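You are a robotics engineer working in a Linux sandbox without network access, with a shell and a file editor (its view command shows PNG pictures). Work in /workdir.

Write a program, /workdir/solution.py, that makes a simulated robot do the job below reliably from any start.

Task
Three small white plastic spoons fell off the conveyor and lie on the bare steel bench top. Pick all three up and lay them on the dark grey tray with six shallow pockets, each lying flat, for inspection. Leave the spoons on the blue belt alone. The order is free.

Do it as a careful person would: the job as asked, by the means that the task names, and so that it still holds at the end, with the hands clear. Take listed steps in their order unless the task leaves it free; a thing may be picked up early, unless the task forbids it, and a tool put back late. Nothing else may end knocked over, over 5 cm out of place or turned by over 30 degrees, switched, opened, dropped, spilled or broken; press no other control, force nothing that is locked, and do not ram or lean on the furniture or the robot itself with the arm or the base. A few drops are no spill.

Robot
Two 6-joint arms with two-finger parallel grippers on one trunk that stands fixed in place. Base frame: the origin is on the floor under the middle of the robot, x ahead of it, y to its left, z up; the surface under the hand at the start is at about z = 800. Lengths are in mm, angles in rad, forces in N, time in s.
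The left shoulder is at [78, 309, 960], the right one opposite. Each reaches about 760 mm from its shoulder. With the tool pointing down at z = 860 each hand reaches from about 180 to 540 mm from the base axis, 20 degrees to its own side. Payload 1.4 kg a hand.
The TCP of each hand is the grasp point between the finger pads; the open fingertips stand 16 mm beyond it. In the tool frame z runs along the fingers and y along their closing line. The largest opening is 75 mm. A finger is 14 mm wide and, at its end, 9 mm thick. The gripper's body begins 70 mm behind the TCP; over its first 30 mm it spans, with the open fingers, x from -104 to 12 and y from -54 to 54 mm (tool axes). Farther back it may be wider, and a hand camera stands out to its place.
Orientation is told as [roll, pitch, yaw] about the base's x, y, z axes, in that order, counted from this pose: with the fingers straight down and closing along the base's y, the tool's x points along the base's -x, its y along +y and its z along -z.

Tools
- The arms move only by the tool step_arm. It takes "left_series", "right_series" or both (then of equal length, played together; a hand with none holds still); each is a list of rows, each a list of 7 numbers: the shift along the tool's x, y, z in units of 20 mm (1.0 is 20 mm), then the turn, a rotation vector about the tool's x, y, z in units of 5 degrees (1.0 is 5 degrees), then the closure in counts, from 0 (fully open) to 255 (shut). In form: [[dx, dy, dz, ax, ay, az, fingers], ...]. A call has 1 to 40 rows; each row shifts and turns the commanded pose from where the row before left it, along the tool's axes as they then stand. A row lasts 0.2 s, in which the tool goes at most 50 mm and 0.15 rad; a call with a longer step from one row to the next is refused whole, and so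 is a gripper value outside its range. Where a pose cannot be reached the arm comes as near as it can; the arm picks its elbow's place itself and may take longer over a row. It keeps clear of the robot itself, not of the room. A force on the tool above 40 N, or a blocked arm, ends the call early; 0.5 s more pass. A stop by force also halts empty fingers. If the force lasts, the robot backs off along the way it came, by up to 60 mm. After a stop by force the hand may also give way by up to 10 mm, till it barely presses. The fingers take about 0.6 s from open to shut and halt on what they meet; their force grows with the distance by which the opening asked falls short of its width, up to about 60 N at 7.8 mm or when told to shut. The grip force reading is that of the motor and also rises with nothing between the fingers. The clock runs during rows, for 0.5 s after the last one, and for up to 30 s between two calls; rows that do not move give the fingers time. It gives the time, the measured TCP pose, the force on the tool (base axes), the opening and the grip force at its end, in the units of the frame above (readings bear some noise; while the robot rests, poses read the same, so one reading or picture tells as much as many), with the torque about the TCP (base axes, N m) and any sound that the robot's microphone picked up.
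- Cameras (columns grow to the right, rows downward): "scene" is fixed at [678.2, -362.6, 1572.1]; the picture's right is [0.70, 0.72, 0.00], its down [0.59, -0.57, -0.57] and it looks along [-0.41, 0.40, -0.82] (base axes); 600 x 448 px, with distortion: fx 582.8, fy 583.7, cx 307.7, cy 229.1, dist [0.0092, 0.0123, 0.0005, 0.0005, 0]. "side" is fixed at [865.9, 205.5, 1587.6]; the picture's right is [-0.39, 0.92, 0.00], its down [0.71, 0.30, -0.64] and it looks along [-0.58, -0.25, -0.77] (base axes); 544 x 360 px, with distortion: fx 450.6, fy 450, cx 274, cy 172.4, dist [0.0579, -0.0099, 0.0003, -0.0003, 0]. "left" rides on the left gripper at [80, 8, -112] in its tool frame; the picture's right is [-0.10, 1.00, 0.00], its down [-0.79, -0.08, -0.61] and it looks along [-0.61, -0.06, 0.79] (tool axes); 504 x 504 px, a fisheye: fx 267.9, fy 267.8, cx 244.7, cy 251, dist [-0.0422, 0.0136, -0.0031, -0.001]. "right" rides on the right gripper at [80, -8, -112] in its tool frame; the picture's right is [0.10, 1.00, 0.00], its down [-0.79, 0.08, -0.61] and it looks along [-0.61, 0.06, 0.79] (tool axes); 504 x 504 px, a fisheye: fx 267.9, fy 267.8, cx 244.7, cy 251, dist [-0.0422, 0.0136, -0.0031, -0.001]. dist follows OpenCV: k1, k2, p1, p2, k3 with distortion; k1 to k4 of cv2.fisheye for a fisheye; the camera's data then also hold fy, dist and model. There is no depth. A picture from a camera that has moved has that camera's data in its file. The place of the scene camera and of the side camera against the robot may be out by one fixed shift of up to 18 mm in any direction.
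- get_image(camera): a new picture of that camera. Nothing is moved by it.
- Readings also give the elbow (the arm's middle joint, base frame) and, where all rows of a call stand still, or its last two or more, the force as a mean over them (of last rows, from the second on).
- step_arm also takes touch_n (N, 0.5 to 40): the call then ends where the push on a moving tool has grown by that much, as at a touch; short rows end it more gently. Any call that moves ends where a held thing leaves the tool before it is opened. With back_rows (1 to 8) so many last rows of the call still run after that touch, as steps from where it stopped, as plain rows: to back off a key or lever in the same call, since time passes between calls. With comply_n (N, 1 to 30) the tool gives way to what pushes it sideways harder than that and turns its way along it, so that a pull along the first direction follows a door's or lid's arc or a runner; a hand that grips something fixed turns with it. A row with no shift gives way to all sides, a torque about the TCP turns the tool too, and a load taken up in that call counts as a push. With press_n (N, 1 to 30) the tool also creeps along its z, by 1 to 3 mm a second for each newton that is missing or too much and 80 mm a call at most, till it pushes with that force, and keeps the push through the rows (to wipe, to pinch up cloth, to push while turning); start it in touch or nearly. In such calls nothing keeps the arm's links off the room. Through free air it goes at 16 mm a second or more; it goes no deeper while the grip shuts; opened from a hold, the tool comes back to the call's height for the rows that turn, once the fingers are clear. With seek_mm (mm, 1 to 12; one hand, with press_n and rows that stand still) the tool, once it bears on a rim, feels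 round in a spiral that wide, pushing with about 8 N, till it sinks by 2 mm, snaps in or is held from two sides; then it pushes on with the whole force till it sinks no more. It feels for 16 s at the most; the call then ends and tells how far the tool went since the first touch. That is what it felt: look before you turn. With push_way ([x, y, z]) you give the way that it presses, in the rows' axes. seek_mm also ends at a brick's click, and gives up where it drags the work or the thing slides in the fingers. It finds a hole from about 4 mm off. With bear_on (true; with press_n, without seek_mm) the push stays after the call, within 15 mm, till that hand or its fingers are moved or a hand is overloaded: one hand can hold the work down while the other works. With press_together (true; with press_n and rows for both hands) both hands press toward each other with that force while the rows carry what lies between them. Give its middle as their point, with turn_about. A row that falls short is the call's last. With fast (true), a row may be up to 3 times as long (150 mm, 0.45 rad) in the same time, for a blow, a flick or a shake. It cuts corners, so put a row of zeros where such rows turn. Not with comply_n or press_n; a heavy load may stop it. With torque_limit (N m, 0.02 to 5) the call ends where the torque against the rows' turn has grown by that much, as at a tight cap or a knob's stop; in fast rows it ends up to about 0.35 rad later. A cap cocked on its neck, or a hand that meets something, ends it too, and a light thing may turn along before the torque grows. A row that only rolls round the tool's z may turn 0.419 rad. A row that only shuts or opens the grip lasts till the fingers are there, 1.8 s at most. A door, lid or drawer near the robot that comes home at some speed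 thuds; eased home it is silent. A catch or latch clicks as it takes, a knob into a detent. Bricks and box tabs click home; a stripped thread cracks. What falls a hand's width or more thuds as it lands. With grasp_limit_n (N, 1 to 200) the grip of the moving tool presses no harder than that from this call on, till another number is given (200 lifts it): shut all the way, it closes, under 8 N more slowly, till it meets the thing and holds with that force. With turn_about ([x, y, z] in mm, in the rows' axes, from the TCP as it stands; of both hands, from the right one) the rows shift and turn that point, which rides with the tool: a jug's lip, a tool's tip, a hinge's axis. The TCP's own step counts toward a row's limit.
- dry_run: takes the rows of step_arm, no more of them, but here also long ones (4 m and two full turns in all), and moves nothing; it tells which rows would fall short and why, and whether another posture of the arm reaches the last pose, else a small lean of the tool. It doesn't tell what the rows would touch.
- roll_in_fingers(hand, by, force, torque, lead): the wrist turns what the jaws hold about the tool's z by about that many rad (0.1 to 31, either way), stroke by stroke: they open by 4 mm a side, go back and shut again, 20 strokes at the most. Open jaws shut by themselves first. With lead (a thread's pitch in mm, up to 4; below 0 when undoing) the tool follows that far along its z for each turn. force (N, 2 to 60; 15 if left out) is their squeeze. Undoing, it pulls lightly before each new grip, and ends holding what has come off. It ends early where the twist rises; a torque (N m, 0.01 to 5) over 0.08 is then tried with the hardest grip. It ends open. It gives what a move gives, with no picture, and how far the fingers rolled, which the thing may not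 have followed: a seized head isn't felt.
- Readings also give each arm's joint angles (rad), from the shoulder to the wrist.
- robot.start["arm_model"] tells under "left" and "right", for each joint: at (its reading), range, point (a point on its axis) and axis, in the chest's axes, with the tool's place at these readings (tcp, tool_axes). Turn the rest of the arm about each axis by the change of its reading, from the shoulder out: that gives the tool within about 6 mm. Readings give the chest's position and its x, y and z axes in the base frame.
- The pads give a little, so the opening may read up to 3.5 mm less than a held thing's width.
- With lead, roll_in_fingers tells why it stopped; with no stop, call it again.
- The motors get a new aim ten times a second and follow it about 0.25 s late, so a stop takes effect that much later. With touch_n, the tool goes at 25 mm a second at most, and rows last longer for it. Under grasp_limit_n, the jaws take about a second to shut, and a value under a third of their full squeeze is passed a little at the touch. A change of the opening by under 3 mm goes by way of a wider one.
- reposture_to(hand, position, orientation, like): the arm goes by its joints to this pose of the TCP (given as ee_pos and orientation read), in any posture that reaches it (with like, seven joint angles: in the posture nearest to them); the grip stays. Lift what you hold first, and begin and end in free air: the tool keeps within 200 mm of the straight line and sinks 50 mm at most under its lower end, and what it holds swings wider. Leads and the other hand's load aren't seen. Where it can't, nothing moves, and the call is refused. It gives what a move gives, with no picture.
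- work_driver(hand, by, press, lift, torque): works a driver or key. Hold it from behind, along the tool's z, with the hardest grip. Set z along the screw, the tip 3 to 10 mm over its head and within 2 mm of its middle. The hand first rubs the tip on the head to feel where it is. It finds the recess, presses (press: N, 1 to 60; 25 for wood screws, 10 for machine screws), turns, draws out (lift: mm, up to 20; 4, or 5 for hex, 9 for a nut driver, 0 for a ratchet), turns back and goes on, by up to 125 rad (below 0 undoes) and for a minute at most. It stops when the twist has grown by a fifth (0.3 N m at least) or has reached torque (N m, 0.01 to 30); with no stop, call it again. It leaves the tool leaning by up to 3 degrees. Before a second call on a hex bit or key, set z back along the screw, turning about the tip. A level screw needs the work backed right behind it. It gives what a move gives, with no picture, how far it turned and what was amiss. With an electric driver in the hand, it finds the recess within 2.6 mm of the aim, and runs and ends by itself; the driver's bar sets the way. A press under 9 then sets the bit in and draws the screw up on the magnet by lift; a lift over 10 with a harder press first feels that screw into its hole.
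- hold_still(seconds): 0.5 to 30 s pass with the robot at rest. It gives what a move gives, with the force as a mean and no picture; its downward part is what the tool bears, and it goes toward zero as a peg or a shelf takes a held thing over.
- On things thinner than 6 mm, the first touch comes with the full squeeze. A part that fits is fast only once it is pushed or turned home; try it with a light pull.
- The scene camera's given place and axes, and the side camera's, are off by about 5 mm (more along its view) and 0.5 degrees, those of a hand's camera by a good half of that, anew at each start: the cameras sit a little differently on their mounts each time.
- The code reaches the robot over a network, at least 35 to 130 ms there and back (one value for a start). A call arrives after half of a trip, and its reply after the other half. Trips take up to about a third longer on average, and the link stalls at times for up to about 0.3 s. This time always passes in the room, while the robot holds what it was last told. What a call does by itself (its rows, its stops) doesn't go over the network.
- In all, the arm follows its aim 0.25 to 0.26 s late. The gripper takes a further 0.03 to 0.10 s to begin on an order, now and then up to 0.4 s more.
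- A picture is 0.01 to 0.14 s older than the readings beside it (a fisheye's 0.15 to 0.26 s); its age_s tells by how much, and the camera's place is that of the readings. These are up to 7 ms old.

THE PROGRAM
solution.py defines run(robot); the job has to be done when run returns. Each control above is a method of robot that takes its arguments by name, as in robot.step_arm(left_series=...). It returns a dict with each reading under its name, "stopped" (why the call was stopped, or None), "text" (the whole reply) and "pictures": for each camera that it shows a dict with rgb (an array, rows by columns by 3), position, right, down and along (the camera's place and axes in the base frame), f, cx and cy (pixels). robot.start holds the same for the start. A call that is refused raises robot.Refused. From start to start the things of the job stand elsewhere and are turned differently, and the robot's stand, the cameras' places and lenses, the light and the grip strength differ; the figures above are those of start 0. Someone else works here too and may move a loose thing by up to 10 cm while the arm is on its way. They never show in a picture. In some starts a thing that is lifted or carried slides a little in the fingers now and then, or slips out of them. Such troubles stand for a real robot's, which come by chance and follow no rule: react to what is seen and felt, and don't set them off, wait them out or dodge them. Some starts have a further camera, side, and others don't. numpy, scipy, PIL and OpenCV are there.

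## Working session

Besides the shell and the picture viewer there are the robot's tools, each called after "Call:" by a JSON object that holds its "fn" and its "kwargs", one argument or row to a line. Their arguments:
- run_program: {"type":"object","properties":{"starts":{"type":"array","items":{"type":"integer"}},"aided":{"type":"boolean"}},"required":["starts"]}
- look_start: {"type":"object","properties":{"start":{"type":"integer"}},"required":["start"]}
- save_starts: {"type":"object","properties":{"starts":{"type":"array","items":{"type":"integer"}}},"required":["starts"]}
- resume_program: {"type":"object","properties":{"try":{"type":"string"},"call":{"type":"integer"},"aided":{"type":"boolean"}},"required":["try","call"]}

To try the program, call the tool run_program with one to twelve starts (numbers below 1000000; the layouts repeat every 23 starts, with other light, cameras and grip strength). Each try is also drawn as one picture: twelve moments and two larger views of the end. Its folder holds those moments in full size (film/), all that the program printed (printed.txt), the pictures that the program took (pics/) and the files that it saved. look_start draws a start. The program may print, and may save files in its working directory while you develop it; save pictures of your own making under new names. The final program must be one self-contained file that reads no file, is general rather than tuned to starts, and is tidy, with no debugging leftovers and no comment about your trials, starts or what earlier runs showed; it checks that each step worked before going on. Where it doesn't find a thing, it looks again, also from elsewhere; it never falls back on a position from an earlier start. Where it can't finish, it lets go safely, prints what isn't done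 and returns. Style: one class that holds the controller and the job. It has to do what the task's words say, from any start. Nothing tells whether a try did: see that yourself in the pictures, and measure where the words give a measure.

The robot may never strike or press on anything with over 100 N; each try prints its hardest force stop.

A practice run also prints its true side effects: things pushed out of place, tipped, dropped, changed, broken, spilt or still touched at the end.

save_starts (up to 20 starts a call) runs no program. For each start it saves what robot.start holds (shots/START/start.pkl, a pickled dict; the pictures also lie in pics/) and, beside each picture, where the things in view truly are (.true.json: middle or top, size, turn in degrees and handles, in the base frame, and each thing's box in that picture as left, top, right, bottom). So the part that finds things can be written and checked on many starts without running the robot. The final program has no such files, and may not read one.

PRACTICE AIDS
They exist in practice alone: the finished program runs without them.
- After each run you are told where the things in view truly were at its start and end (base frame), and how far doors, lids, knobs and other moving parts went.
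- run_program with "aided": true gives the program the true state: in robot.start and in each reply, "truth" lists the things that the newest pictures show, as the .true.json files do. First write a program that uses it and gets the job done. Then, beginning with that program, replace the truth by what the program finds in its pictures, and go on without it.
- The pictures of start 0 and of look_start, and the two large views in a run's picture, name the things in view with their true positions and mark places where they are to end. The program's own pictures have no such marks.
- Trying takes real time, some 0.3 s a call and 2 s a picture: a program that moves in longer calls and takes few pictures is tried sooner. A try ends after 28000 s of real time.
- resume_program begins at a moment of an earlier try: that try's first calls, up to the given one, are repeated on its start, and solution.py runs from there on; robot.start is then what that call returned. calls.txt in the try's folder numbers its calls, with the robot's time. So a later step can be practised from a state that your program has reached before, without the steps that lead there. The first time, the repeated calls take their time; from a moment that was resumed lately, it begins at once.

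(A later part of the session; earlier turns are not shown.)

View /workdir/v/a.png

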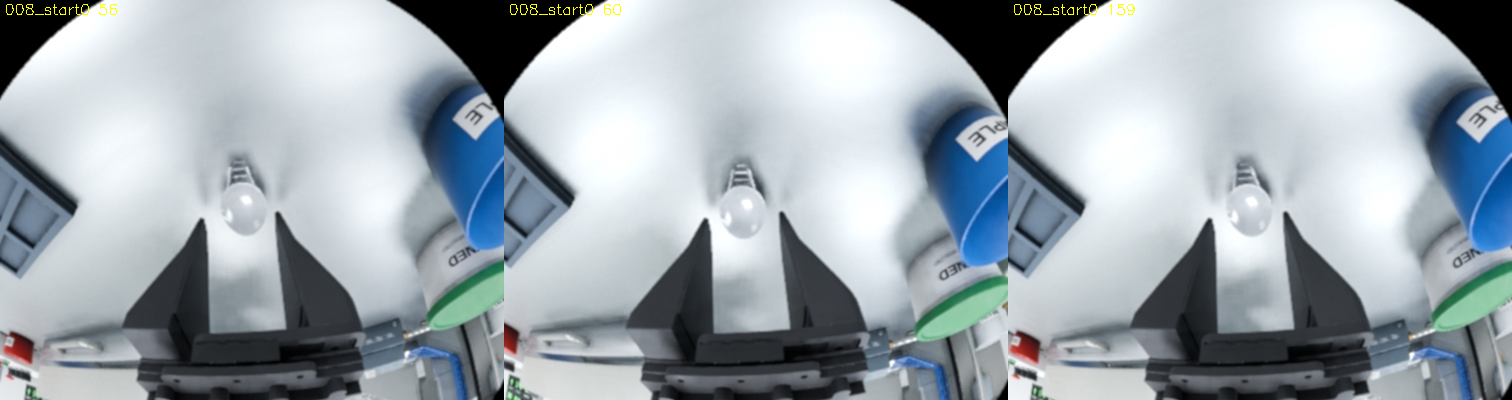

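```bash
cd /workdir && cat src/a_head.py
```

```text
"""Pick the three fallen spoons off the bench and lay each in a pocket of the sample tray.

Lengths are in mm and angles in rad.  A pose is a 4 x 4 matrix.
"""
import itertools
import math
from types import SimpleNamespace

import cv2
import numpy as np
from scipy.ndimage import map_coordinates, maximum_filter
from scipy.spatial.transform import Rotation

HANDS = ("left", "right")
SIDE = {"left": 1.0, "right": -1.0}
SPOONS = 3

BENCH_Z = 800.0
SEARCH_AREA = ((150.0, 690.0), (-460.0, 460.0))   # x and y range of the bench within reach

TRAY_SIZE = (152.2, 124.3)
TRAY_HEIGHT = 11.0
TRAY_Z = BENCH_Z + TRAY_HEIGHT
POCKET_SIZE = (64.5, 31.6)
POCKETS = np.array([(36.2 * i, 38.85 * j) for i in (-1, 1) for j in (-1, 0, 1)])

BOWL = (21.0, 13.0)        # half length and half width of a spoon's bowl
STUB = 10.0                # how far the handle's stub stands out from the bowl
SPOON_OUTLINE = np.array([(21, 0, 0), (0, 13, 0), (0, -13, 0), (-31, 4, 0), (-31, -4, 0)], float)
RIM_HEIGHT = 5.5           # height of the bowl's rim over what the spoon lies on

TIP = 16.0                 # the fingertips stand this far beyond the TCP
TIP_CORNER = (7.5, 1.8, 14.5)   # a fingertip's corner as the hand camera sees it, from the pad
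FINGER_HULLS = (
    ((8, -1, 17), (8, 4, 17), (-5, -1, 15), (10, 10, -17), (-22, -1, -20), (10, -1, -17)),
    ((10, 10, -17), (0, 32, -45), (10, 27, -68), (10, -1, -68), (-60, -1, -55), (-22, -1, -20)),
)
TOOL_DOWN = np.diag([-1.0, 1.0, -1.0])
FINGER_HALF_WIDTH = 7.0
FULL_OPENING = 75.0
OPENING = 40.0             # leaves room round a spoon, and keeps the fingers off its neighbours
GRIP_FORCE = 12.0
GUARD_FORCE = 24.0         # ends a descent; the joints' friction alone can read nearly as much

# How far each joint's aim must lead it before it moves; the shoulder (second) sticks the most.
FRICTION = np.array([0.003, 0.011, 0.006, 0.003, 0.004, 0.004])
SHOULDER, ELBOW, WRIST_ROLL = 1, 2, 5
POSE_WEIGHTS = np.array([1, 1, 1, 25, 25, 40])     # what a mm and a rad of pose error count
# How far the joints' true angles and the arm's true place may lie from the readings.
ARM_ERRORS = np.array([0.015, 0.02, 0.02, 0.05, 0.04, 0.05, 5, 5, 5])

# Heights of the fingertips over the surface that they work on.
LOOK_HEIGHT = 55.0
CARRY_HEIGHT = 35.0
AIM_HEIGHT = 13.0
RELEASE_HEIGHT = 2.0
RELEASE_TOLERANCE = (2.5, 1.3, 1.5)     # along the pocket, across it, and in height

PARK = (250.0, 330.0, 990.0)
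SURVEY_POINTS = ((320, 260), (480, 220), (480, 50), (320, 60))    # y counts toward the hand's own side
SURVEY_TURNS = (0.0, 0.7, -0.7, 1.3)
LEANS = np.radians([0, 7, 14, 20, 25, 30])
# Ways to grip: the fingers' turn against the spoon, their opening, and what that way costs in a plan.
GRIPS = ((0.0, OPENING, 0.0), (0.0, 33.0, 1.0), (0.35, OPENING, 1.5), (-0.35, OPENING, 1.5), (math.pi / 2, 66.0, 2.0))
RELAY_COST = 4.0
RELAY_SPOTS = [(x, y) for x in (370, 430) for y in (0, 40, -40, 80, -80, 120, -120, 160, -160, 200, -200)]
SPOON_SCORE = 0.28         # the least score at which a find may be a spoon
SURE_SCORE = 0.36          # clutter stays under this
ROUNDS = 24


# ---------------------------------------------------------------- geometry

def pose(rotation=np.eye(3), position=(0, 0, 0)):
    matrix = np.eye(4)
    matrix[:3, :3], matrix[:3, 3] = rotation, position
    return matrix


def turn(vector):
    return cv2.Rodrigues(np.asarray(vector, float))[0]


def turn_vector(rotation):
    return Rotation.from_matrix(rotation).as_rotvec()


def nudge(x):
    """The pose of a small motion: three shifts, then a rotation vector."""
    return pose(turn(x[3:6]), x[:3])


def flat_pose(x, y, z, yaw):
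    return pose(turn((0, 0, yaw)), (x, y, z))


def apply(matrix, points):
    return np.asarray(points, float) @ matrix[:3, :3].T + matrix[:3, 3]


def inverse(matrix):
    return pose(matrix[:3, :3].T, -matrix[:3, :3].T @ matrix[:3, 3])


def heading(matrix):
    """Yaw of a pose, taken from its y axis, which stays level when a tool leans."""
    return math.atan2(-matrix[0, 1], matrix[1, 1])


def wrap(angle, period=2 * math.pi):
    return (angle + period / 2) % period - period / 2


def difference(a, b):
    """The shift and the rotation vector, in base axes, that take pose b to pose a."""
    return np.r_[a[:3, 3] - b[:3, 3], turn_vector(a[:3, :3] @ b[:3, :3].T)]


def raised(matrix, height):
    return pose(position=(0, 0, height)) @ matrix


def gap(a, b):
    """Level distance between two poses."""
    return float(np.linalg.norm(a[:2, 3] - b[:2, 3]))


def arm_chain(start, hand):
    """The moving joints of an arm, in the base frame."""
    model = start["arm_model"][hand]
    chest = pose(np.array(start["chest axes"]).T, start["chest position"])
    axes = np.array(model["axis"], float) @ chest[:3, :3].T
    used = np.linalg.norm(axes, axis=1) > 0.5
    return SimpleNamespace(
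        used=used, at=np.array(model["at"])[used], limits=np.array(model["range"])[used],
        points=apply(chest, model["point"])[used],
        axes=axes[used] / np.linalg.norm(axes[used], axis=1, keepdims=True),
        tool=chest @ pose(np.array(model["tool_axes"]).T, model["tcp"]))


def forward(chain, joints):
    """Tool pose and Jacobian at these joint angles."""
    link, points, axes = np.eye(4), [], []
    for point, axis, angle in zip(chain.points, chain.axes, joints - chain.at):
        points.append(apply(link, point))
        axes.append(link[:3, :3] @ axis)
        rotation = turn(axis * angle)
        link = link @ pose(rotation, point - rotation @ point)
    tool = link @ chain.tool
    return tool, np.hstack([np.cross(axes, tool[:3, 3] - np.array(points)), axes]).T


def solve_arm(chain, tool):
    """Joint angles, elbow up, that bring the tool as near to a pose as they can, and the miss that is left."""
    def bearing(point):
        return math.atan2(point[1] - chain.points[0, 1], point[0] - chain.points[0, 0])

    swing = (bearing(tool[:3, 3]) - bearing(chain.points[3])) * chain.axes[0, 2]
    roll = wrap(heading(tool) - bearing(tool[:3, 3])) * chain.axes[WRIST_ROLL, 2]
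    joints = np.array([chain.at[0] + swing, 0.7, 2.0, 0.7, math.pi / 2, np.clip(roll, -2, 2)])
    weights = np.array([1, 1, 1, 200, 200, 200])
    for _ in range(25):
        reached, slope = forward(chain, joints)
        miss, slope = difference(tool, reached) * weights, slope * weights[:, None]
        if np.linalg.norm(miss) < 0.1:
            break
        change = np.linalg.solve(slope.T @ slope + 30 * np.eye(6), slope.T @ miss)
        joints = np.clip(joints + change * min(1, 0.4 / abs(change).max()), *chain.limits.T)
    return joints, float(np.linalg.norm(miss))


def rows_between(first, last, pace):
    """Rows without the closure that lead straight from one tool pose to another, pace mm at a time."""
    yaws = heading(first), heading(last)
    start, end = (turn((0, 0, -yaw)) @ matrix[:3, :3] for yaw, matrix in zip(yaws, (first, last)))
    tilt, shift = turn_vector(start.T @ end), last[:3, 3] - first[:3, 3]
    count = math.ceil(max(np.linalg.norm(shift) / pace, (abs(yaws[1] - yaws[0]) + np.linalg.norm(tilt)) / 0.13, 1))
    path = [pose(turn((0, 0, np.interp(s, (0, 1), yaws))) @ start @ turn(s * tilt), first[:3, 3] + s * shift)
            for s in np.linspace(0, 1, count + 1)]
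    steps = [inverse(before) @ after for before, after in zip(path, path[1:])]
    return [np.r_[step[:3, 3] / 20, np.degrees(turn_vector(step[:3, :3])) / 5].tolist() for step in steps]


def tool_over(place, lean, height=0.0):
    """The tool whose pads straddle a bowl at this place, leaning along it, its tips height over the support."""
    lowest = TIP * math.cos(lean) + FINGER_HALF_WIDTH * math.sin(lean)
    back = (lowest - RIM_HEIGHT) * math.tan(lean) - 4 * math.sin(lean)
    return place @ pose(turn((0, -lean, 0)) @ TOOL_DOWN, (-back, 0, lowest - RIM_HEIGHT + height))


# ---------------------------------------------------------------- cameras

def make_view(picture):
    axes = np.array([picture["right"], picture["down"], picture["along"]], float).T
    grey = cv2.cvtColor(np.ascontiguousarray(picture["rgb"]), cv2.COLOR_RGB2GRAY).astype(np.float32)
    view = SimpleNamespace(
        rgb=picture["rgb"], grey=grey, pose=pose(Rotation.from_matrix(axes).as_matrix(), picture["position"]),
        focal=np.array([picture["f"], picture.get("fy", picture["f"])], float),
        centre=np.array([picture["cx"], picture["cy"]], float),
        dist=np.array(picture.get("dist", np.zeros(5)), float),
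        fisheye=picture.get("model") == "fisheye",
        clear=np.zeros(grey.shape, np.uint8))
    view.clear[3:-3, 3:-3] = 1
    if view.fisheye:
        rows, columns = np.indices(grey.shape)
        view.clear[np.hypot(columns - view.centre[0], rows - view.centre[1]) > view.focal[0]] = 0
    return view


def pixels(view, points, frame=None):
    """Where points appear; frame takes them to the camera's axes (default: base points)."""
    x, y, z = np.moveaxis(apply(inverse(view.pose) if frame is None else frame, points), -1, 0)
    k = view.dist
    if view.fisheye:
        radius = np.hypot(x, y) + 1e-9
        angle = np.arctan2(radius, z)
        a2 = np.minimum(angle, 1.3) ** 2
        scale = angle * (1 + a2 * (k[0] + a2 * (k[1] + a2 * (k[2] + a2 * k[3])))) / radius
        u, v = x * scale, y * scale
    else:
        x, y = x / np.maximum(z, 1.0), y / np.maximum(z, 1.0)
        r2 = np.minimum(x * x + y * y, 1.0)
        scale = 1 + r2 * (k[0] + r2 * (k[1] + r2 * k[4]))
        u = x * scale + 2 * k[2] * x * y + k[3] * (r2 + 2 * x * x)
        v = y * scale + 2 * k[3] * x * y + k[2] * (r2 + 2 * y * y)
    return np.stack([u, v], -1) * view.focal + view.centre


def sample(image, uv, order=1):
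    return map_coordinates(image, [uv[..., 1], uv[..., 0]], order=order)


def in_sight(view, points):
    return bool(sample(view.clear, pixels(view, points), 0).all())


def hide_gripper(view, tool_in_camera, opening, margin=1):
    """Mark the part of a hand camera's picture that its own gripper covers."""
    hidden = np.zeros_like(view.clear)
    for side in (-1, 1):
        for hull in FINGER_HULLS:
            corners = (np.array(hull, float) + (0, opening / 2, 0)) * (1, side, 1)
            outline = cv2.convexHull(np.round(pixels(view, corners, tool_in_camera)).astype(np.int32))
            cv2.fillConvexPoly(hidden, outline, 1)
    hidden[int(pixels(view, (10, 0, -58), tool_in_camera)[1]):] = 1
    view.clear[cv2.dilate(hidden, np.ones((2 * margin + 1,) * 2, np.uint8)) > 0] = 0


def fingertip_shift(view, tool_in_camera, opening):
    """How far the fingertips stand from where they should appear, in the camera's axes; None if unclear."""
    shifts = []
    for side in (-1, 1):
        corner = np.array(TIP_CORNER) * (1, side, 1) + (0, side * opening / 2, 0)
        expected = pixels(view, corner, tool_in_camera)
        left, top = np.round(expected).astype(int) - 15
        window = view.grey[top:top + 35, left:left + 31]
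        dark, bright = np.percentile(window, (3, 70))
        rows, columns = np.nonzero(window <= (dark + bright) / 2)
        if dark > 0.55 * bright or rows.min() == 0:
            return None
        seen = np.array([left + columns[rows <= rows.min() + 2].mean(), top + rows.min()])
        shifts.append((seen - expected) / view.focal * np.linalg.norm(apply(tool_in_camera, corner)))
    return np.r_[np.mean(shifts, 0), 0] if np.linalg.norm(shifts[0] - shifts[1]) < 2.5 else None


def top_view(view, area, plane, step):
    """The picture laid flat on a plane: brightness, validity, and the x and y of its cells."""
    xs, ys = (np.arange(low, high, step) for low, high in area)
    x, y = np.meshgrid(xs, ys)
    uv = pixels(view, apply(plane, np.stack([x, y, np.zeros_like(x)], -1))).astype(np.float32)
    grey = cv2.remap(view.grey, uv, None, cv2.INTER_CUBIC, borderMode=cv2.BORDER_REPLICATE)
    clear = cv2.remap(view.clear, uv, None, cv2.INTER_NEAREST)
    return np.maximum(grey, 0), clear.astype(np.float32), xs, ys


def stencil_grid(radius, step, yaw):
    """Coordinates along and across yaw for the cells of a square stencil."""
    ticks = np.arange(-round(radius / step), round(radius / step) + 1) * step
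    x, y = np.meshgrid(ticks, ticks)
    return x * math.cos(yaw) + y * math.sin(yaw), y * math.cos(yaw) - x * math.sin(yaw)


def correlate(image, stencil):
    return cv2.filter2D(image, -1, stencil.astype(np.float32), borderType=cv2.BORDER_CONSTANT)


def peaks(scores, yaws, xs, ys, z, spacing, least, most):
    """Best local maxima of a stack of score maps, as (score, pose)."""
    best = scores.max(0)
    cells = np.argwhere((best == maximum_filter(best, int(spacing / (xs[1] - xs[0])))) & (best > least))
    cells = sorted(map(tuple, cells), key=lambda cell: -best[cell])[:most]
    return [(float(best[i, j]), flat_pose(xs[j], ys[i], z, yaws[scores[:, i, j].argmax()])) for i, j in cells]


def find_edges(view, image, frame, points, normals, signs, reach):
    """Search across model edges for the steepest rise (sign 1) or fall (-1) along their normals."""
    uv = pixels(view, points, frame)
    along = pixels(view, points + np.cross((0, 0, 1), normals), frame) - uv
    along /= np.linalg.norm(along, axis=1, keepdims=True) + 1e-9
    across = along[:, ::-1] * (1, -1)
    across *= np.sign(np.sum((pixels(view, points + normals, frame) - uv) * across, 1, keepdims=True))
    offsets = np.arange(-reach - 1, reach + 1.01, 0.5)
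    line = uv[:, None] + offsets[:, None] * across[:, None]
    profile = np.mean([sample(image, line + shift * along[:, None]) for shift in (-1, 0, 1)], 0)
    slope = (profile[:, 4:] - profile[:, :-4]) * np.reshape(signs, (-1, 1))
    index = np.clip(slope.argmax(1), 1, slope.shape[1] - 2)
    before, peak, after = (slope[np.arange(len(index)), index + i] for i in (-1, 0, 1))
    fine = 0.25 * (before - after) / np.minimum(before - 2 * peak + after, -1e-6)
    offset = offsets[2:-2][index] + np.clip(fine, -0.5, 0.5)
    return SimpleNamespace(
        uv=uv + offset[:, None] * across, across=across,
        strength=np.where((peak >= before) & (peak >= after), peak, 0.0),
        seen=sample(view.clear, line, 0).all(1))


def fit_edges(view, frame, points, edges, use, prior_frame, spread, tolerance):
    """Move a model, tied to prior_frame by spread, onto found edges; gives its frame and the misses."""
    def misses(x):
        uv = pixels(view, points[use], prior_frame @ nudge(x * spread))
        return np.sum((uv - edges.uv[use]) * edges.across[use], 1)

    moved = inverse(prior_frame) @ frame
    x = np.r_[moved[:3, 3], turn_vector(moved[:3, :3])] / spread
    for _ in range(5):
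        miss = misses(x)
        slope = np.stack([(misses(x + 1e-3 * e) - miss) / 1e-3 for e in np.eye(6)], 1)
        weighted = slope.T / (1 + (miss / tolerance) ** 2) / tolerance ** 2 / 4
        x = x - np.linalg.solve(weighted @ slope + np.eye(6), weighted @ miss + x)
    return prior_frame @ nudge(x * spread), misses(x)
```

```bash
cd /workdir && cat src/b_tray.py src/c_spoon.py
```

```text
# ---------------------------------------------------------------- the tray

def rectangle_edges(centre, size, spacing):
    """Points on a rectangle's sides and their outward normals."""
    points, normals = [], []
    for axis in (0, 1):
        span = size[1 - axis] / 2 - 4
        for side in (-1, 1):
            for offset in np.linspace(-span, span, int(2 * span / spacing) + 1):
                normal = np.eye(3)[axis] * side
                points.append(np.r_[centre, 0] + normal * size[axis] / 2 + np.eye(3)[1 - axis] * offset)
                normals.append(normal)
    return np.array(points), np.array(normals)


def tray_candidates(view, area):
    """Dark grey patches of the tray's size in brighter surroundings."""
    step, half = 4.0, np.array(TRAY_SIZE) / 2
    grey, clear, xs, ys = top_view(view, area, flat_pose(0, 0, TRAY_Z - 3, 0), step)
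    if clear.sum() < 200:
        return []
    share = grey / (np.percentile(grey[clear > 0], 75) + 1)
    bright = np.interp(share, (0.6, 0.75), (0, 1)).astype(np.float32) * clear
    dark = np.interp(share, (0.1, 0.22, 0.6, 0.75), (0, 1, 1, 0)).astype(np.float32) * clear
    yaws, scores = np.arange(0, math.pi, math.pi / 36), []
    for yaw in yaws:
        u, v = stencil_grid(124, step, yaw)
        outside = np.maximum(abs(u) - half[0], abs(v) - half[1])
        score = 1.0
        for image, stencil in ((dark, outside < 0), (bright, (outside > 0) & (outside < 20))):
            score = score * correlate(image, stencil) / np.maximum(correlate(clear, stencil), 0.6 * stencil.sum())
        scores.append(score)
    return [place for _, place in peaks(np.array(scores), yaws, xs, ys, TRAY_Z, 70, 0.25, 5)]


def fit_tray(view, guess):
    """The tray's pose in the camera's axes, fitted to its outline and ribs; None if it does not fit."""
    prior = frame = inverse(view.pose) @ guess
    spread = np.array([30, 30, 15, 0.08, 0.08, 0.2])
    rim, rim_normals = rectangle_edges((0, 0), TRAY_SIZE, 5)
    pockets = [rectangle_edges(centre, POCKET_SIZE, 5) for centre in POCKETS]
    shades = []
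    for points, rank in ((np.vstack([rim * size for size in (0.3, 0.5, 0.7)]), 55), (rim + 18 * rim_normals, 60)):
        uv = pixels(view, points, frame)
        values = sample(view.grey, uv)[sample(view.clear, uv, 0) > 0]
        if len(values) < 25:
            return None
        shades.append(np.percentile(values, rank))
    dark, bright = shades
    if bright < 1.2 * dark:
        return None
    outline_image = np.clip((view.grey - dark) / (bright - dark), 0.3, 0.65)
    level = np.log(view.grey + 15)
    scale = view.focal[0] / np.linalg.norm(frame[:3, 3])

    for reach in (16, 10, 6, 4):
        facing = np.sum((inverse(frame)[:3, 3] - rim) * rim_normals, 1) > 0
        points = rim - np.outer(facing, (0, 0, TRAY_HEIGHT))
        edges = find_edges(view, outline_image, frame, points, rim_normals, 1, max(3, round(reach * scale)))
        use = edges.seen & (edges.strength > 0.1)
        if use.sum() < 20:
            return None
        frame, _ = fit_edges(view, frame, points, edges, use, prior, spread, max(0.7, reach * scale / 5))

    filled = sample(view.grey, pixels(view, np.c_[POCKETS, np.zeros(6)], frame)) > (dark + bright) / 2
    parts = [(rim, rim_normals)] + [part for part, full in zip(pockets, filled) if not full]
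    points, normals = (np.vstack(column) for column in zip(*parts))
    on_rim = np.arange(len(points)) < len(rim)
    for reach in (3.5, 2.5, 1.5, 1.2):
        eye = inverse(frame)[:3, 3] - points
        facing = np.sum(eye * normals, 1) / eye[:, 2] * on_rim
        edges = find_edges(view, level, frame, points, normals, np.where(facing > 0, -1, 1),
                           max(2, round(reach * scale)))
        seen = edges.seen & ((facing <= 0) | (facing > 0.4))
        use = seen & (edges.strength > 0.05)
        if use.sum() < 60:
            return None
        frame, misses = fit_edges(view, frame, points, edges, use, prior, spread, max(0.4, reach * scale / 4))
    quality = np.sum(abs(misses) < 0.9) / seen.sum()
    if quality < 0.7:
        return None
    return SimpleNamespace(frame=frame, quality=quality, edges=int(use.sum()), dark=dark, bright=bright)


def find_tray(view, area):
    for guess in tray_candidates(view, area):
        for variant in ((0, 0, 0, 0), (0, 0, 0, math.pi / 2), (0, 16, 0, math.pi / 2), (0, -16, 0, math.pi / 2)):
            fit = fit_tray(view, guess @ flat_pose(*variant))
            if fit:
                return fit
    return None


# ---------------------------------------------------------------- spoons
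# A spoon's pose has its origin in the middle of the bowl's rim and its x axis away from the stub.

def spoon_pattern():
    """Points of a spoon that look brighter (weight > 0) or darker than what is round them."""
    angle = np.linspace(0.45 - math.pi, math.pi - 0.45, 56)
    rim = np.c_[BOWL[0] * np.cos(angle), BOWL[1] * np.sin(angle) * (0.99 - 0.04 * np.cos(angle)), 0 * angle]
    outward = rim / (BOWL[0] ** 2, BOWL[1] ** 2, 1)
    outward /= np.linalg.norm(outward, axis=1, keepdims=True)
    rail = np.linspace((-21, 5.8, 0), (-29, 4.3, 0), 5)
    parts = [(rim - 0.8 * outward, 1), (rim + 1.3 * outward, -1), (rail, 1), (rail * (1, -1, 1), 1)]
    for x, weight in ((-20.0, 1), (-22.1, -2.5), (-24.3, 1.5), (-26.6, -2.5), (-29.3, 1.5)):   # the stub's ribs
        parts.append((np.linspace((x, -2.8, 0), (x, 2.8, 0), 5), weight))
    weights = np.concatenate([np.full(len(points), float(weight)) for points, weight in parts])
    return np.vstack([points for points, _ in parts]), weights / abs(weights).sum()


def fine_detail(grey, step):
    """Thin bright and dark marks of a flat view, scaled to -1 .. 1 whatever their contrast."""
    level = np.log(grey + 15)
    band = cv2.GaussianBlur(level, (0, 0), 0.3 / step) - cv2.GaussianBlur(level, (0, 0), 1.3 / step)
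    return band / (abs(band) + 0.015)


def match_spoon(view, guess, reach=2.0, swing=0.15):
    """The best fit of the spoon's pattern near a guessed pose and in its plane, as (score, pose)."""
    step, half = 0.4, reach + 38
    detail = fine_detail(top_view(view, [(-half, half)] * 2, guess, step)[0], step)
    points, weights = spoon_pattern()
    best = np.zeros(3)
    for span, count in (((reach, reach, swing), 2 * round(reach) + 1), ((0.8, 0.8, 0.06), 7), ((0.2, 0.2, 0.02), 5)):
        xs, ys, yaws = (middle + np.linspace(-size, size, count) for middle, size in zip(best, span))
        shifts = np.stack(np.meshgrid(xs, ys), -1).reshape(-1, 1, 2)
        scores = np.array([sample(detail, (apply(flat_pose(half, half, 0, yaw), points)[:, :2] + shifts) / step) @ weights
                           for yaw in yaws])
        k, i = np.unravel_index(scores.argmax(), scores.shape)
        best = np.r_[shifts[i, 0], yaws[k]]
    return float(scores.max()), guess @ flat_pose(best[0], best[1], 0, best[2])


def is_white(view, place):
    """Whether a bowl has no colour but the cast that the steel has in this picture."""
    steel = np.median(view.rgb[(view.clear > 0) & (view.grey > np.median(view.grey))], axis=0)
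    bowl = cv2.getRectSubPix(np.ascontiguousarray(view.rgb), (5, 5), pixels(view, place[:3, 3]).tolist())
    share = (bowl.mean((0, 1)) + 1) / (steel + 1)
    return share.max() < 1.25 * share.min()


def find_spoons(view, area, z):
    """Pale things with a spoon's outline and stub whose rim lies at height z, as (score, pose), best first."""
    step, radius = 0.9, 32
    area = [(low - radius, high + radius) for low, high in area]
    grey, clear, xs, ys = top_view(view, area, flat_pose(0, 0, z, 0), step)
    detail = fine_detail(grey, step) * clear
    steel = np.percentile(view.grey[view.clear > 0], 70)
    pale = np.clip(5 * grey / steel - 2.3, 0, 1) * clear
    flaws = cv2.blur(1 - pale + 0.5 * abs(detail), (round(15 / step),) * 2)
    points, weights = spoon_pattern()
    yaws, scores = np.arange(-math.pi, math.pi, math.pi / 27), []
    middle = round(radius / step)
    for yaw in yaws:
        stencil = np.zeros((2 * middle + 1,) * 2)
        cells = np.round(apply(flat_pose(0, 0, 0, yaw), points) / step).astype(int) + middle
        np.add.at(stencil, (cells[:, 1], cells[:, 0]), weights)
        scores.append(correlate(detail, stencil) - 0.4 * flaws)
    found = []
    for _, place in peaks(np.array(scores), yaws, xs, ys, z, 40, 0.1, 7):
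        score, place = match_spoon(view, place)
        cell = (place[None, :2, 3] - (xs[0], ys[0])) / step
        if is_white(view, place):
            found.append((score - 0.5 * max(sample(flaws, cell)[0] - 0.2, 0), place))
    return sorted(found, key=lambda spoon: -spoon[0])
```

```bash
cd /workdir && sed -n 1,330p src/d_job.py
```

```text
# ---------------------------------------------------------------- the job

class SpoonJob:
    """Finds the tray and the spoons with the hand cameras, and moves the spoons one at a time."""

    def __init__(self, robot):
        self.robot, self.reading = robot, robot.start
        self.arms = {hand: SimpleNamespace(
            chain=arm_chain(robot.start, hand),
            errors=np.zeros(9),       # six joint offsets and a shift, learnt from views of the tray
            mount=np.eye(4),          # the camera's true place on the hand against its given one
            direction=np.zeros(6),    # the way each joint moved last
            opening=OPENING, width=0.0, parked=False) for hand in HANDS}
        self.sightings = []           # views in which the tray was measured
        self.tray = None              # pose of the middle of the tray's top
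        self.checked = False          # whether the next two lists tell how the tray stands now
        self.seated = []              # pockets in which a spoon lies flat
        self.blocked = []             # pockets that anything lies in or over
        self.loose = []               # spoons that still have to be moved

    # ------------------------------------------------------------ where the hands are

    def joints(self, hand):
        return np.array(self.reading[f"{hand}_joint angles"])[self.arms[hand].chain.used]

    def read_pose(self, hand):
        rotation = Rotation.from_euler("xyz", self.reading[f"{hand}_orientation"]).as_matrix()
        return pose(rotation @ TOOL_DOWN, self.reading[f"{hand}_ee_pos"])

    def correction(self, hand, joints):
        """Takes a pose as it is read at these joint angles to where it truly is."""
        chain, errors = self.arms[hand].chain, self.arms[hand].errors
        return pose(position=errors[6:]) @ forward(chain, joints + errors[:6])[0] @ inverse(forward(chain, joints)[0])

    def tool(self, hand):
        return self.correction(hand, self.joints(hand)) @ self.read_pose(hand)

    def joints_for(self, hand, tool):
        """The joint readings at which the tool truly has this pose, and whether it is in easy reach."""
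        arm = self.arms[hand]
        joints, miss = solve_arm(arm.chain, pose(position=-arm.errors[6:]) @ tool)
        joints = joints - arm.errors[:6]
        spare = np.minimum(joints - arm.chain.limits[:, 0], arm.chain.limits[:, 1] - joints)
        return joints, miss < 1 and spare.min() > 0.06 and spare[ELBOW] > 0.18

    def holding(self, hand):
        arm = self.arms[hand]
        return arm.opening == 0 and -5 < self.reading[f"{hand}_grip_width"] - arm.width < 3

    # ------------------------------------------------------------ moving

    def play(self, hand, rows, **limits):
        """Play rows with the fingers as they were last told; True unless the call was stopped."""
        closure = round(255 * (1 - self.arms[hand].opening / FULL_OPENING))
        for first in range(0, len(rows), 40):
            series = [row + [closure] for row in rows[first:first + 40]]
            self.reading = self.robot.step_arm(**{f"{hand}_series": series}, **limits)
            if self.reading["stopped"]:
                return False
        return True

    def set_fingers(self, hand, opening):
        self.arms[hand].opening = opening
        self.play(hand, [[0.0] * 6] * 3, grasp_limit_n=GRIP_FORCE)

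    def drive(self, hand, change, pace=30.0, **limits):
        """Change the joint angles along a straight path of the tool, allowing for the joints' friction."""
        arm, joints = self.arms[hand], self.joints(hand)
        direction = np.where(abs(change) > 0.0015, np.sign(change), arm.direction)
        first = forward(arm.chain, joints + FRICTION * arm.direction)[0]
        last = forward(arm.chain, joints + change + FRICTION * direction)[0]
        done = self.play(hand, rows_between(first, last, pace), **limits)
        arm.direction, arm.parked = direction * done, False
        return done

    def go(self, hand, tool, pace=30.0, **limits):
        """Move straight to a pose; False if something holds the hand up or it loses its load."""
        for _ in range(3):
            before = self.tool(hand)
            done = self.drive(hand, self.joints_for(hand, tool)[0] - self.joints(hand), pace, **limits)
            if np.linalg.norm(difference(tool, self.tool(hand))[:3]) < 8:
                return True
            if not done and (not limits or np.linalg.norm(difference(before, self.tool(hand))[:3]) < 2):
                return False     # a guarded move that still gets on was only stopped by friction
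        return done

    def trim(self, hand, error):
        """Take out a small pose error without the shoulder, which sticks too much for that."""
        slope = forward(self.arms[hand].chain, self.joints(hand))[1] * POSE_WEIGHTS[:, None]
        slope[:, SHOULDER] = 0
        change = np.linalg.solve(slope.T @ slope + 20 * np.eye(6), slope.T @ (error * POSE_WEIGHTS))
        return self.drive(hand, change, pace=6.0)

    def settle(self, hand, tool, tolerance):
        """Come down gently to a pose near the work and stand within tolerance of it."""
        if np.linalg.norm(difference(tool, self.tool(hand))[:3]) > 10:
            if not self.go(hand, raised(tool, 4), pace=5.0, touch_n=GUARD_FORCE):
                return False
        for _ in range(6):
            error = difference(tool, self.tool(hand))
            if np.linalg.norm(error[:3]) < tolerance and abs(error[5]) < 0.03:
                break
            if not self.trim(hand, error):
                return False
        return True

    def rise(self, hand, z):
        """Lift the TCP straight up to z, if it is lower."""
        tool = self.tool(hand)
        if tool[2, 3] < z - 6:
            self.go(hand, raised(tool, z - tool[2, 3]), pace=15.0)

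    def travel(self, hand, tool, height=LOOK_HEIGHT):
        """Go to a pose with the fingertips at least height over the bench, the other hand out of the way."""
        for other in HANDS:
            if other != hand:
                self.park(other)
        self.rise(hand, BENCH_Z + TIP + height)
        return self.go(hand, tool)

    def park(self, hand):
        if not self.arms[hand].parked:
            self.rise(hand, BENCH_Z + TIP + 80)
            self.go(hand, pose(TOOL_DOWN, np.array(PARK) * (1, SIDE[hand], 1)), pace=40.0)
            self.arms[hand].parked = True

    def touch_down(self, hand, tool):
        """Lower the fingers in short steps till they rest on something; gives how far over the pose that is."""
        heights = []
        for _ in range(16):
            error = difference(tool, self.tool(hand))
            heights.append(-error[2])
            if heights[-1] < -7 or (len(heights) > 2 and heights[-3] - heights[-1] < 0.7):
                break
            error[2] = -max(1.5, min(4.0, heights[-1] - 2))
            self.trim(hand, error)
        self.trim(hand, np.array([0, 0, 0.5, 0, 0, 0]))
        return heights[-1]

    # ------------------------------------------------------------ looking

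    def look(self, hand):
        """A picture from a hand at rest; the tray is measured in it where it shows."""
        for _ in range(6):
            before = self.read_pose(hand)
            self.reading = self.robot.hold_still(seconds=0.5)
            if np.linalg.norm(difference(before, self.read_pose(hand)) * POSE_WEIGHTS) < 0.6:
                break
        view = make_view(self.robot.get_image(camera=hand)["pictures"][hand])
        view.hand, view.joints, view.given = hand, self.joints(hand), view.pose
        view.tool = inverse(view.given) @ self.read_pose(hand)
        view.opening = self.reading[f"{hand}_grip_width"]
        hide_gripper(view, inverse(self.arms[hand].mount) @ view.tool, view.opening, 4)
        return self.located(view)

    def located(self, view):
        view.pose = self.correction(view.hand, view.joints) @ view.given @ self.arms[view.hand].mount
        return view

    def measure_tray(self, view, search=True):
        """Fit the tray where it was, or else wherever it is in the view, and learn from it."""
        fit = self.tray is not None and fit_tray(view, self.tray)
        if not fit and search:
            fit = find_tray(view, SEARCH_AREA)
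        if not fit:
            return False
        view.tray = fit
        if fit.quality > 0.8 and fit.edges > 100:
            self.sightings.append(view)
            self.calibrate()
        seen = self.located(view).pose @ fit.frame
        yaw = heading(seen)
        if self.tray is not None:
            yaw = heading(self.tray) + wrap(yaw - heading(self.tray), math.pi)
        self.tray = flat_pose(*seen[:3, 3], yaw)
        return True

    def calibrate(self):
        """Find the arms' errors from the tray being level, of known height, and mostly where it was before."""
        spread = np.tile(ARM_ERRORS, 2)
        for outlier in (30, 15, 8, 4, 3, 3):
            errors = np.concatenate([self.arms[hand].errors for hand in HANDS])
            terms, earlier = [], []
            for view in self.sightings:
                arm, column = self.arms[view.hand], 9 * HANDS.index(view.hand)
                tool, jacobian = forward(arm.chain, view.joints + arm.errors[:6])
                tray = self.located(view).pose @ view.tray.frame
                slope = np.zeros((6, 18))
                slope[:, column:column + 6] = jacobian
                slope[:3, column:column + 6] += np.cross(jacobian[3:].T, tray[:3, 3] - tool[:3, 3]).T
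                slope[:3, column + 6:column + 9] = np.eye(3)
                state = np.r_[tray[:3, 3] - (0, 0, TRAY_Z), -tray[1, 2], tray[0, 2], heading(tray)]
                far = max(np.linalg.norm(view.tray.frame[:3, 3]) / 220, 1)
                noise = np.array([1.5, 1.5, far, 0.006, 0.006, 0.01]) * far
                terms.append((state[2:5] / noise[2:5], slope[2:5] / noise[2:5, None]))
                for other_state, other_slope, other_noise in earlier[-3:]:
                    change, both = state - other_state, 1.5 * np.hypot(noise, other_noise)
                    change[5] = wrap(change[5], math.pi)
                    terms.append(((change / both)[[0, 1, 5]], ((slope - other_slope) / both[:, None])[[0, 1, 5]]))
                earlier.append((state, slope, noise))
            normal, gradient = np.diag(spread ** -2), errors / spread ** 2
            for miss, slope in terms:
                weight = 1 / (1 + miss @ miss / outlier ** 2) ** 2
                normal, gradient = normal + weight * slope.T @ slope, gradient + weight * slope.T @ miss
            for hand, values in zip(HANDS, np.split(errors - np.linalg.solve(normal, gradient), 2)):
                self.arms[hand].errors = values

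    def view_of(self, hand, point, distance, swing=0.0):
        """A picture that shows a point from this distance, clear of the fingers; None if out of reach."""
        base = self.arms[hand].chain.points[0]
        yaw = math.atan2(point[1] - base[1], point[0] - base[0]) + swing * SIDE[hand]
        sight = np.array([80.0, 0, -112]) + distance * np.array([-0.17, 0, 0.985])
        for lean in np.radians([0, 10, 20, 30, 40]):
            rotation = turn((0, 0, yaw)) @ turn((0, -lean, 0)) @ TOOL_DOWN
            tool = pose(rotation, (point[0], point[1], BENCH_Z) - rotation @ sight)
            if self.joints_for(hand, tool)[1]:
                self.travel(hand, tool, 80)
                return self.look(hand)
        return None

    def note_spoons(self, view, centre, radius):
        """Bring the list of loose spoons on the bench up to date round a point."""
        area = [(max(low, at - radius), min(high, at + radius)) for (low, high), at in zip(SEARCH_AREA, centre)]
        for spoon in self.loose:
            inside = all(low < at < high for (low, high), at in zip(area, spoon.pose[:2, 3]))
            near = np.linalg.norm(spoon.pose[:3, 3] - view.pose[:3, 3]) < 240
            if inside and near and not spoon.on_tray and in_sight(view, apply(spoon.pose, SPOON_OUTLINE)):
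                spoon.score = 0.0
        for score, place in find_spoons(view, area, BENCH_Z + RIM_HEIGHT):
            if score > SPOON_SCORE and not self.over_tray(place):
                self.note_spoon(score, place, on_tray=False)
        self.loose = [spoon for spoon in self.loose if spoon.score > 0]

    def note_spoon(self, score, place, on_tray):
        spoon = next((spoon for spoon in self.loose if gap(spoon.pose, place) < 24), None)
        if spoon is None:
            spoon = SimpleNamespace(score=0.0, tries=0)
            self.loose.append(spoon)
        if score > spoon.score - 0.05:
            spoon.pose, spoon.on_tray = place, on_tray
        spoon.score = max(score, spoon.score)

    def forget(self, spoon):
        self.loose = [other for other in self.loose if other is not spoon]

    def look_round(self, hand, point):
        """Search the bench from higher up, round a point where a spoon went missing."""
        view = self.view_of(hand, point, 280)
        if view:
            self.note_spoons(view, point, 160)

    def over_tray(self, place, margin=0.0):
        if self.tray is None:
            return False
        return bool((abs((inverse(self.tray) @ place)[:2, 3]) < np.array(TRAY_SIZE) / 2 + margin).all())

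    def survey(self, swing):
        """Look over the bench and the tray with both hands."""
        views = []
        for hand in HANDS:
            own = []
            for x, y in SURVEY_POINTS:
                view = self.view_of(hand, (x, y * SIDE[hand]), 270, swing)
                if view:
                    self.measure_tray(view)
                    own.append((view, (x, y * SIDE[hand])))
            shifts = [fingertip_shift(view, view.tool, view.opening) for view, _ in own]
            shifts = [shift for shift in shifts if shift is not None]
            if shifts:
                self.arms[hand].mount = pose(position=-np.median(shifts, 0))
            for distance, turned in ((230, swing + 0.8), (230, swing - 0.5)):
                view = self.tray is not None and self.view_of(hand, self.tray[:2, 3], distance, turned)
                if view:
                    self.measure_tray(view)
            views += own
        for view, point in views:
            self.note_spoons(self.located(view), point, 190)

    def inspect_tray(self, hand):
        """See which pockets hold a spoon that lies flat, and whether one lies askew; False without a full view."""
        for looker, swing in ((hand, 0.0), (hand, 0.0), (hand, 0.6), (HANDS[hand == "left"], 0.0)):
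            view = self.tray is not None and self.view_of(looker, self.tray[:2, 3], 240, swing)
            if view and self.measure_tray(view) and in_sight(view, apply(self.tray, np.c_[POCKETS * (1.8, 1.3), [0] * 6])):
                break
        else:
            return False
        self.seated, self.blocked = [], []
        for spoon in self.loose:
            spoon.score *= not self.over_tray(spoon.pose)
        for score, place in find_spoons(view, [(at - 100, at + 100) for at in self.tray[:2, 3]], self.tray[2, 3] - 0.5):
            shade = sample(view.grey, pixels(view, apply(place, SPOON_OUTLINE[:3] / 2))).min()
            if score < SPOON_SCORE or not self.over_tray(place) or shade < (view.tray.dark + view.tray.bright) / 2:
                continue
            outline = apply(inverse(self.tray) @ place, SPOON_OUTLINE)
            beyond = (abs(outline[:, None, :2] - POCKETS) - np.array(POCKET_SIZE) / 2).max(2)
            self.blocked += np.flatnonzero(beyond.min(0) < 0).tolist()
            if beyond.max(0).min() < 1.2:
                self.seated.append(int(beyond.max(0).argmin()))
            else:
                self.note_spoon(*match_spoon(view, raised(place, 4), 5), on_tray=True)
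        self.loose = [spoon for spoon in self.loose if spoon.score > 0]
        return True

    # ------------------------------------------------------------ planning

    def pocket(self, index):
        """Pose of the middle of a pocket, at the height of the rim of a spoon that lies on the ribs."""
        return self.tray @ flat_pose(*POCKETS[index], RIM_HEIGHT, 0)

    def strain(self, hand, place, lean):
        """How awkward it is for a hand to work at a place with this lean; infinite if it cannot."""
        for height in (0, LOOK_HEIGHT):
            joints, reached = self.joints_for(hand, tool_over(place, lean, height))
            if not reached:
                return math.inf
        return 2 * max(joints[ELBOW] - 2.5, 0) + 0.15 * joints[WRIST_ROLL] ** 2

    def best_pocket(self, hand, lean):
        """The easiest free pocket for a hand, as (strain, pocket, turn of the hand against the tray)."""
        options = []
        for index in set(range(len(POCKETS))) - set(self.blocked):
            for turned in (0, math.pi):
                hides_tray = POCKETS[index, 0] * math.cos(turned) < 0
                strain = self.strain(hand, self.pocket(index) @ flat_pose(0, 0, 0, turned), lean)
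                options.append((strain + 0.15 * hides_tray, index, turned))
        return min(options, default=(math.inf, None, 0))

    def crowded(self, spoon, place, opening):
```

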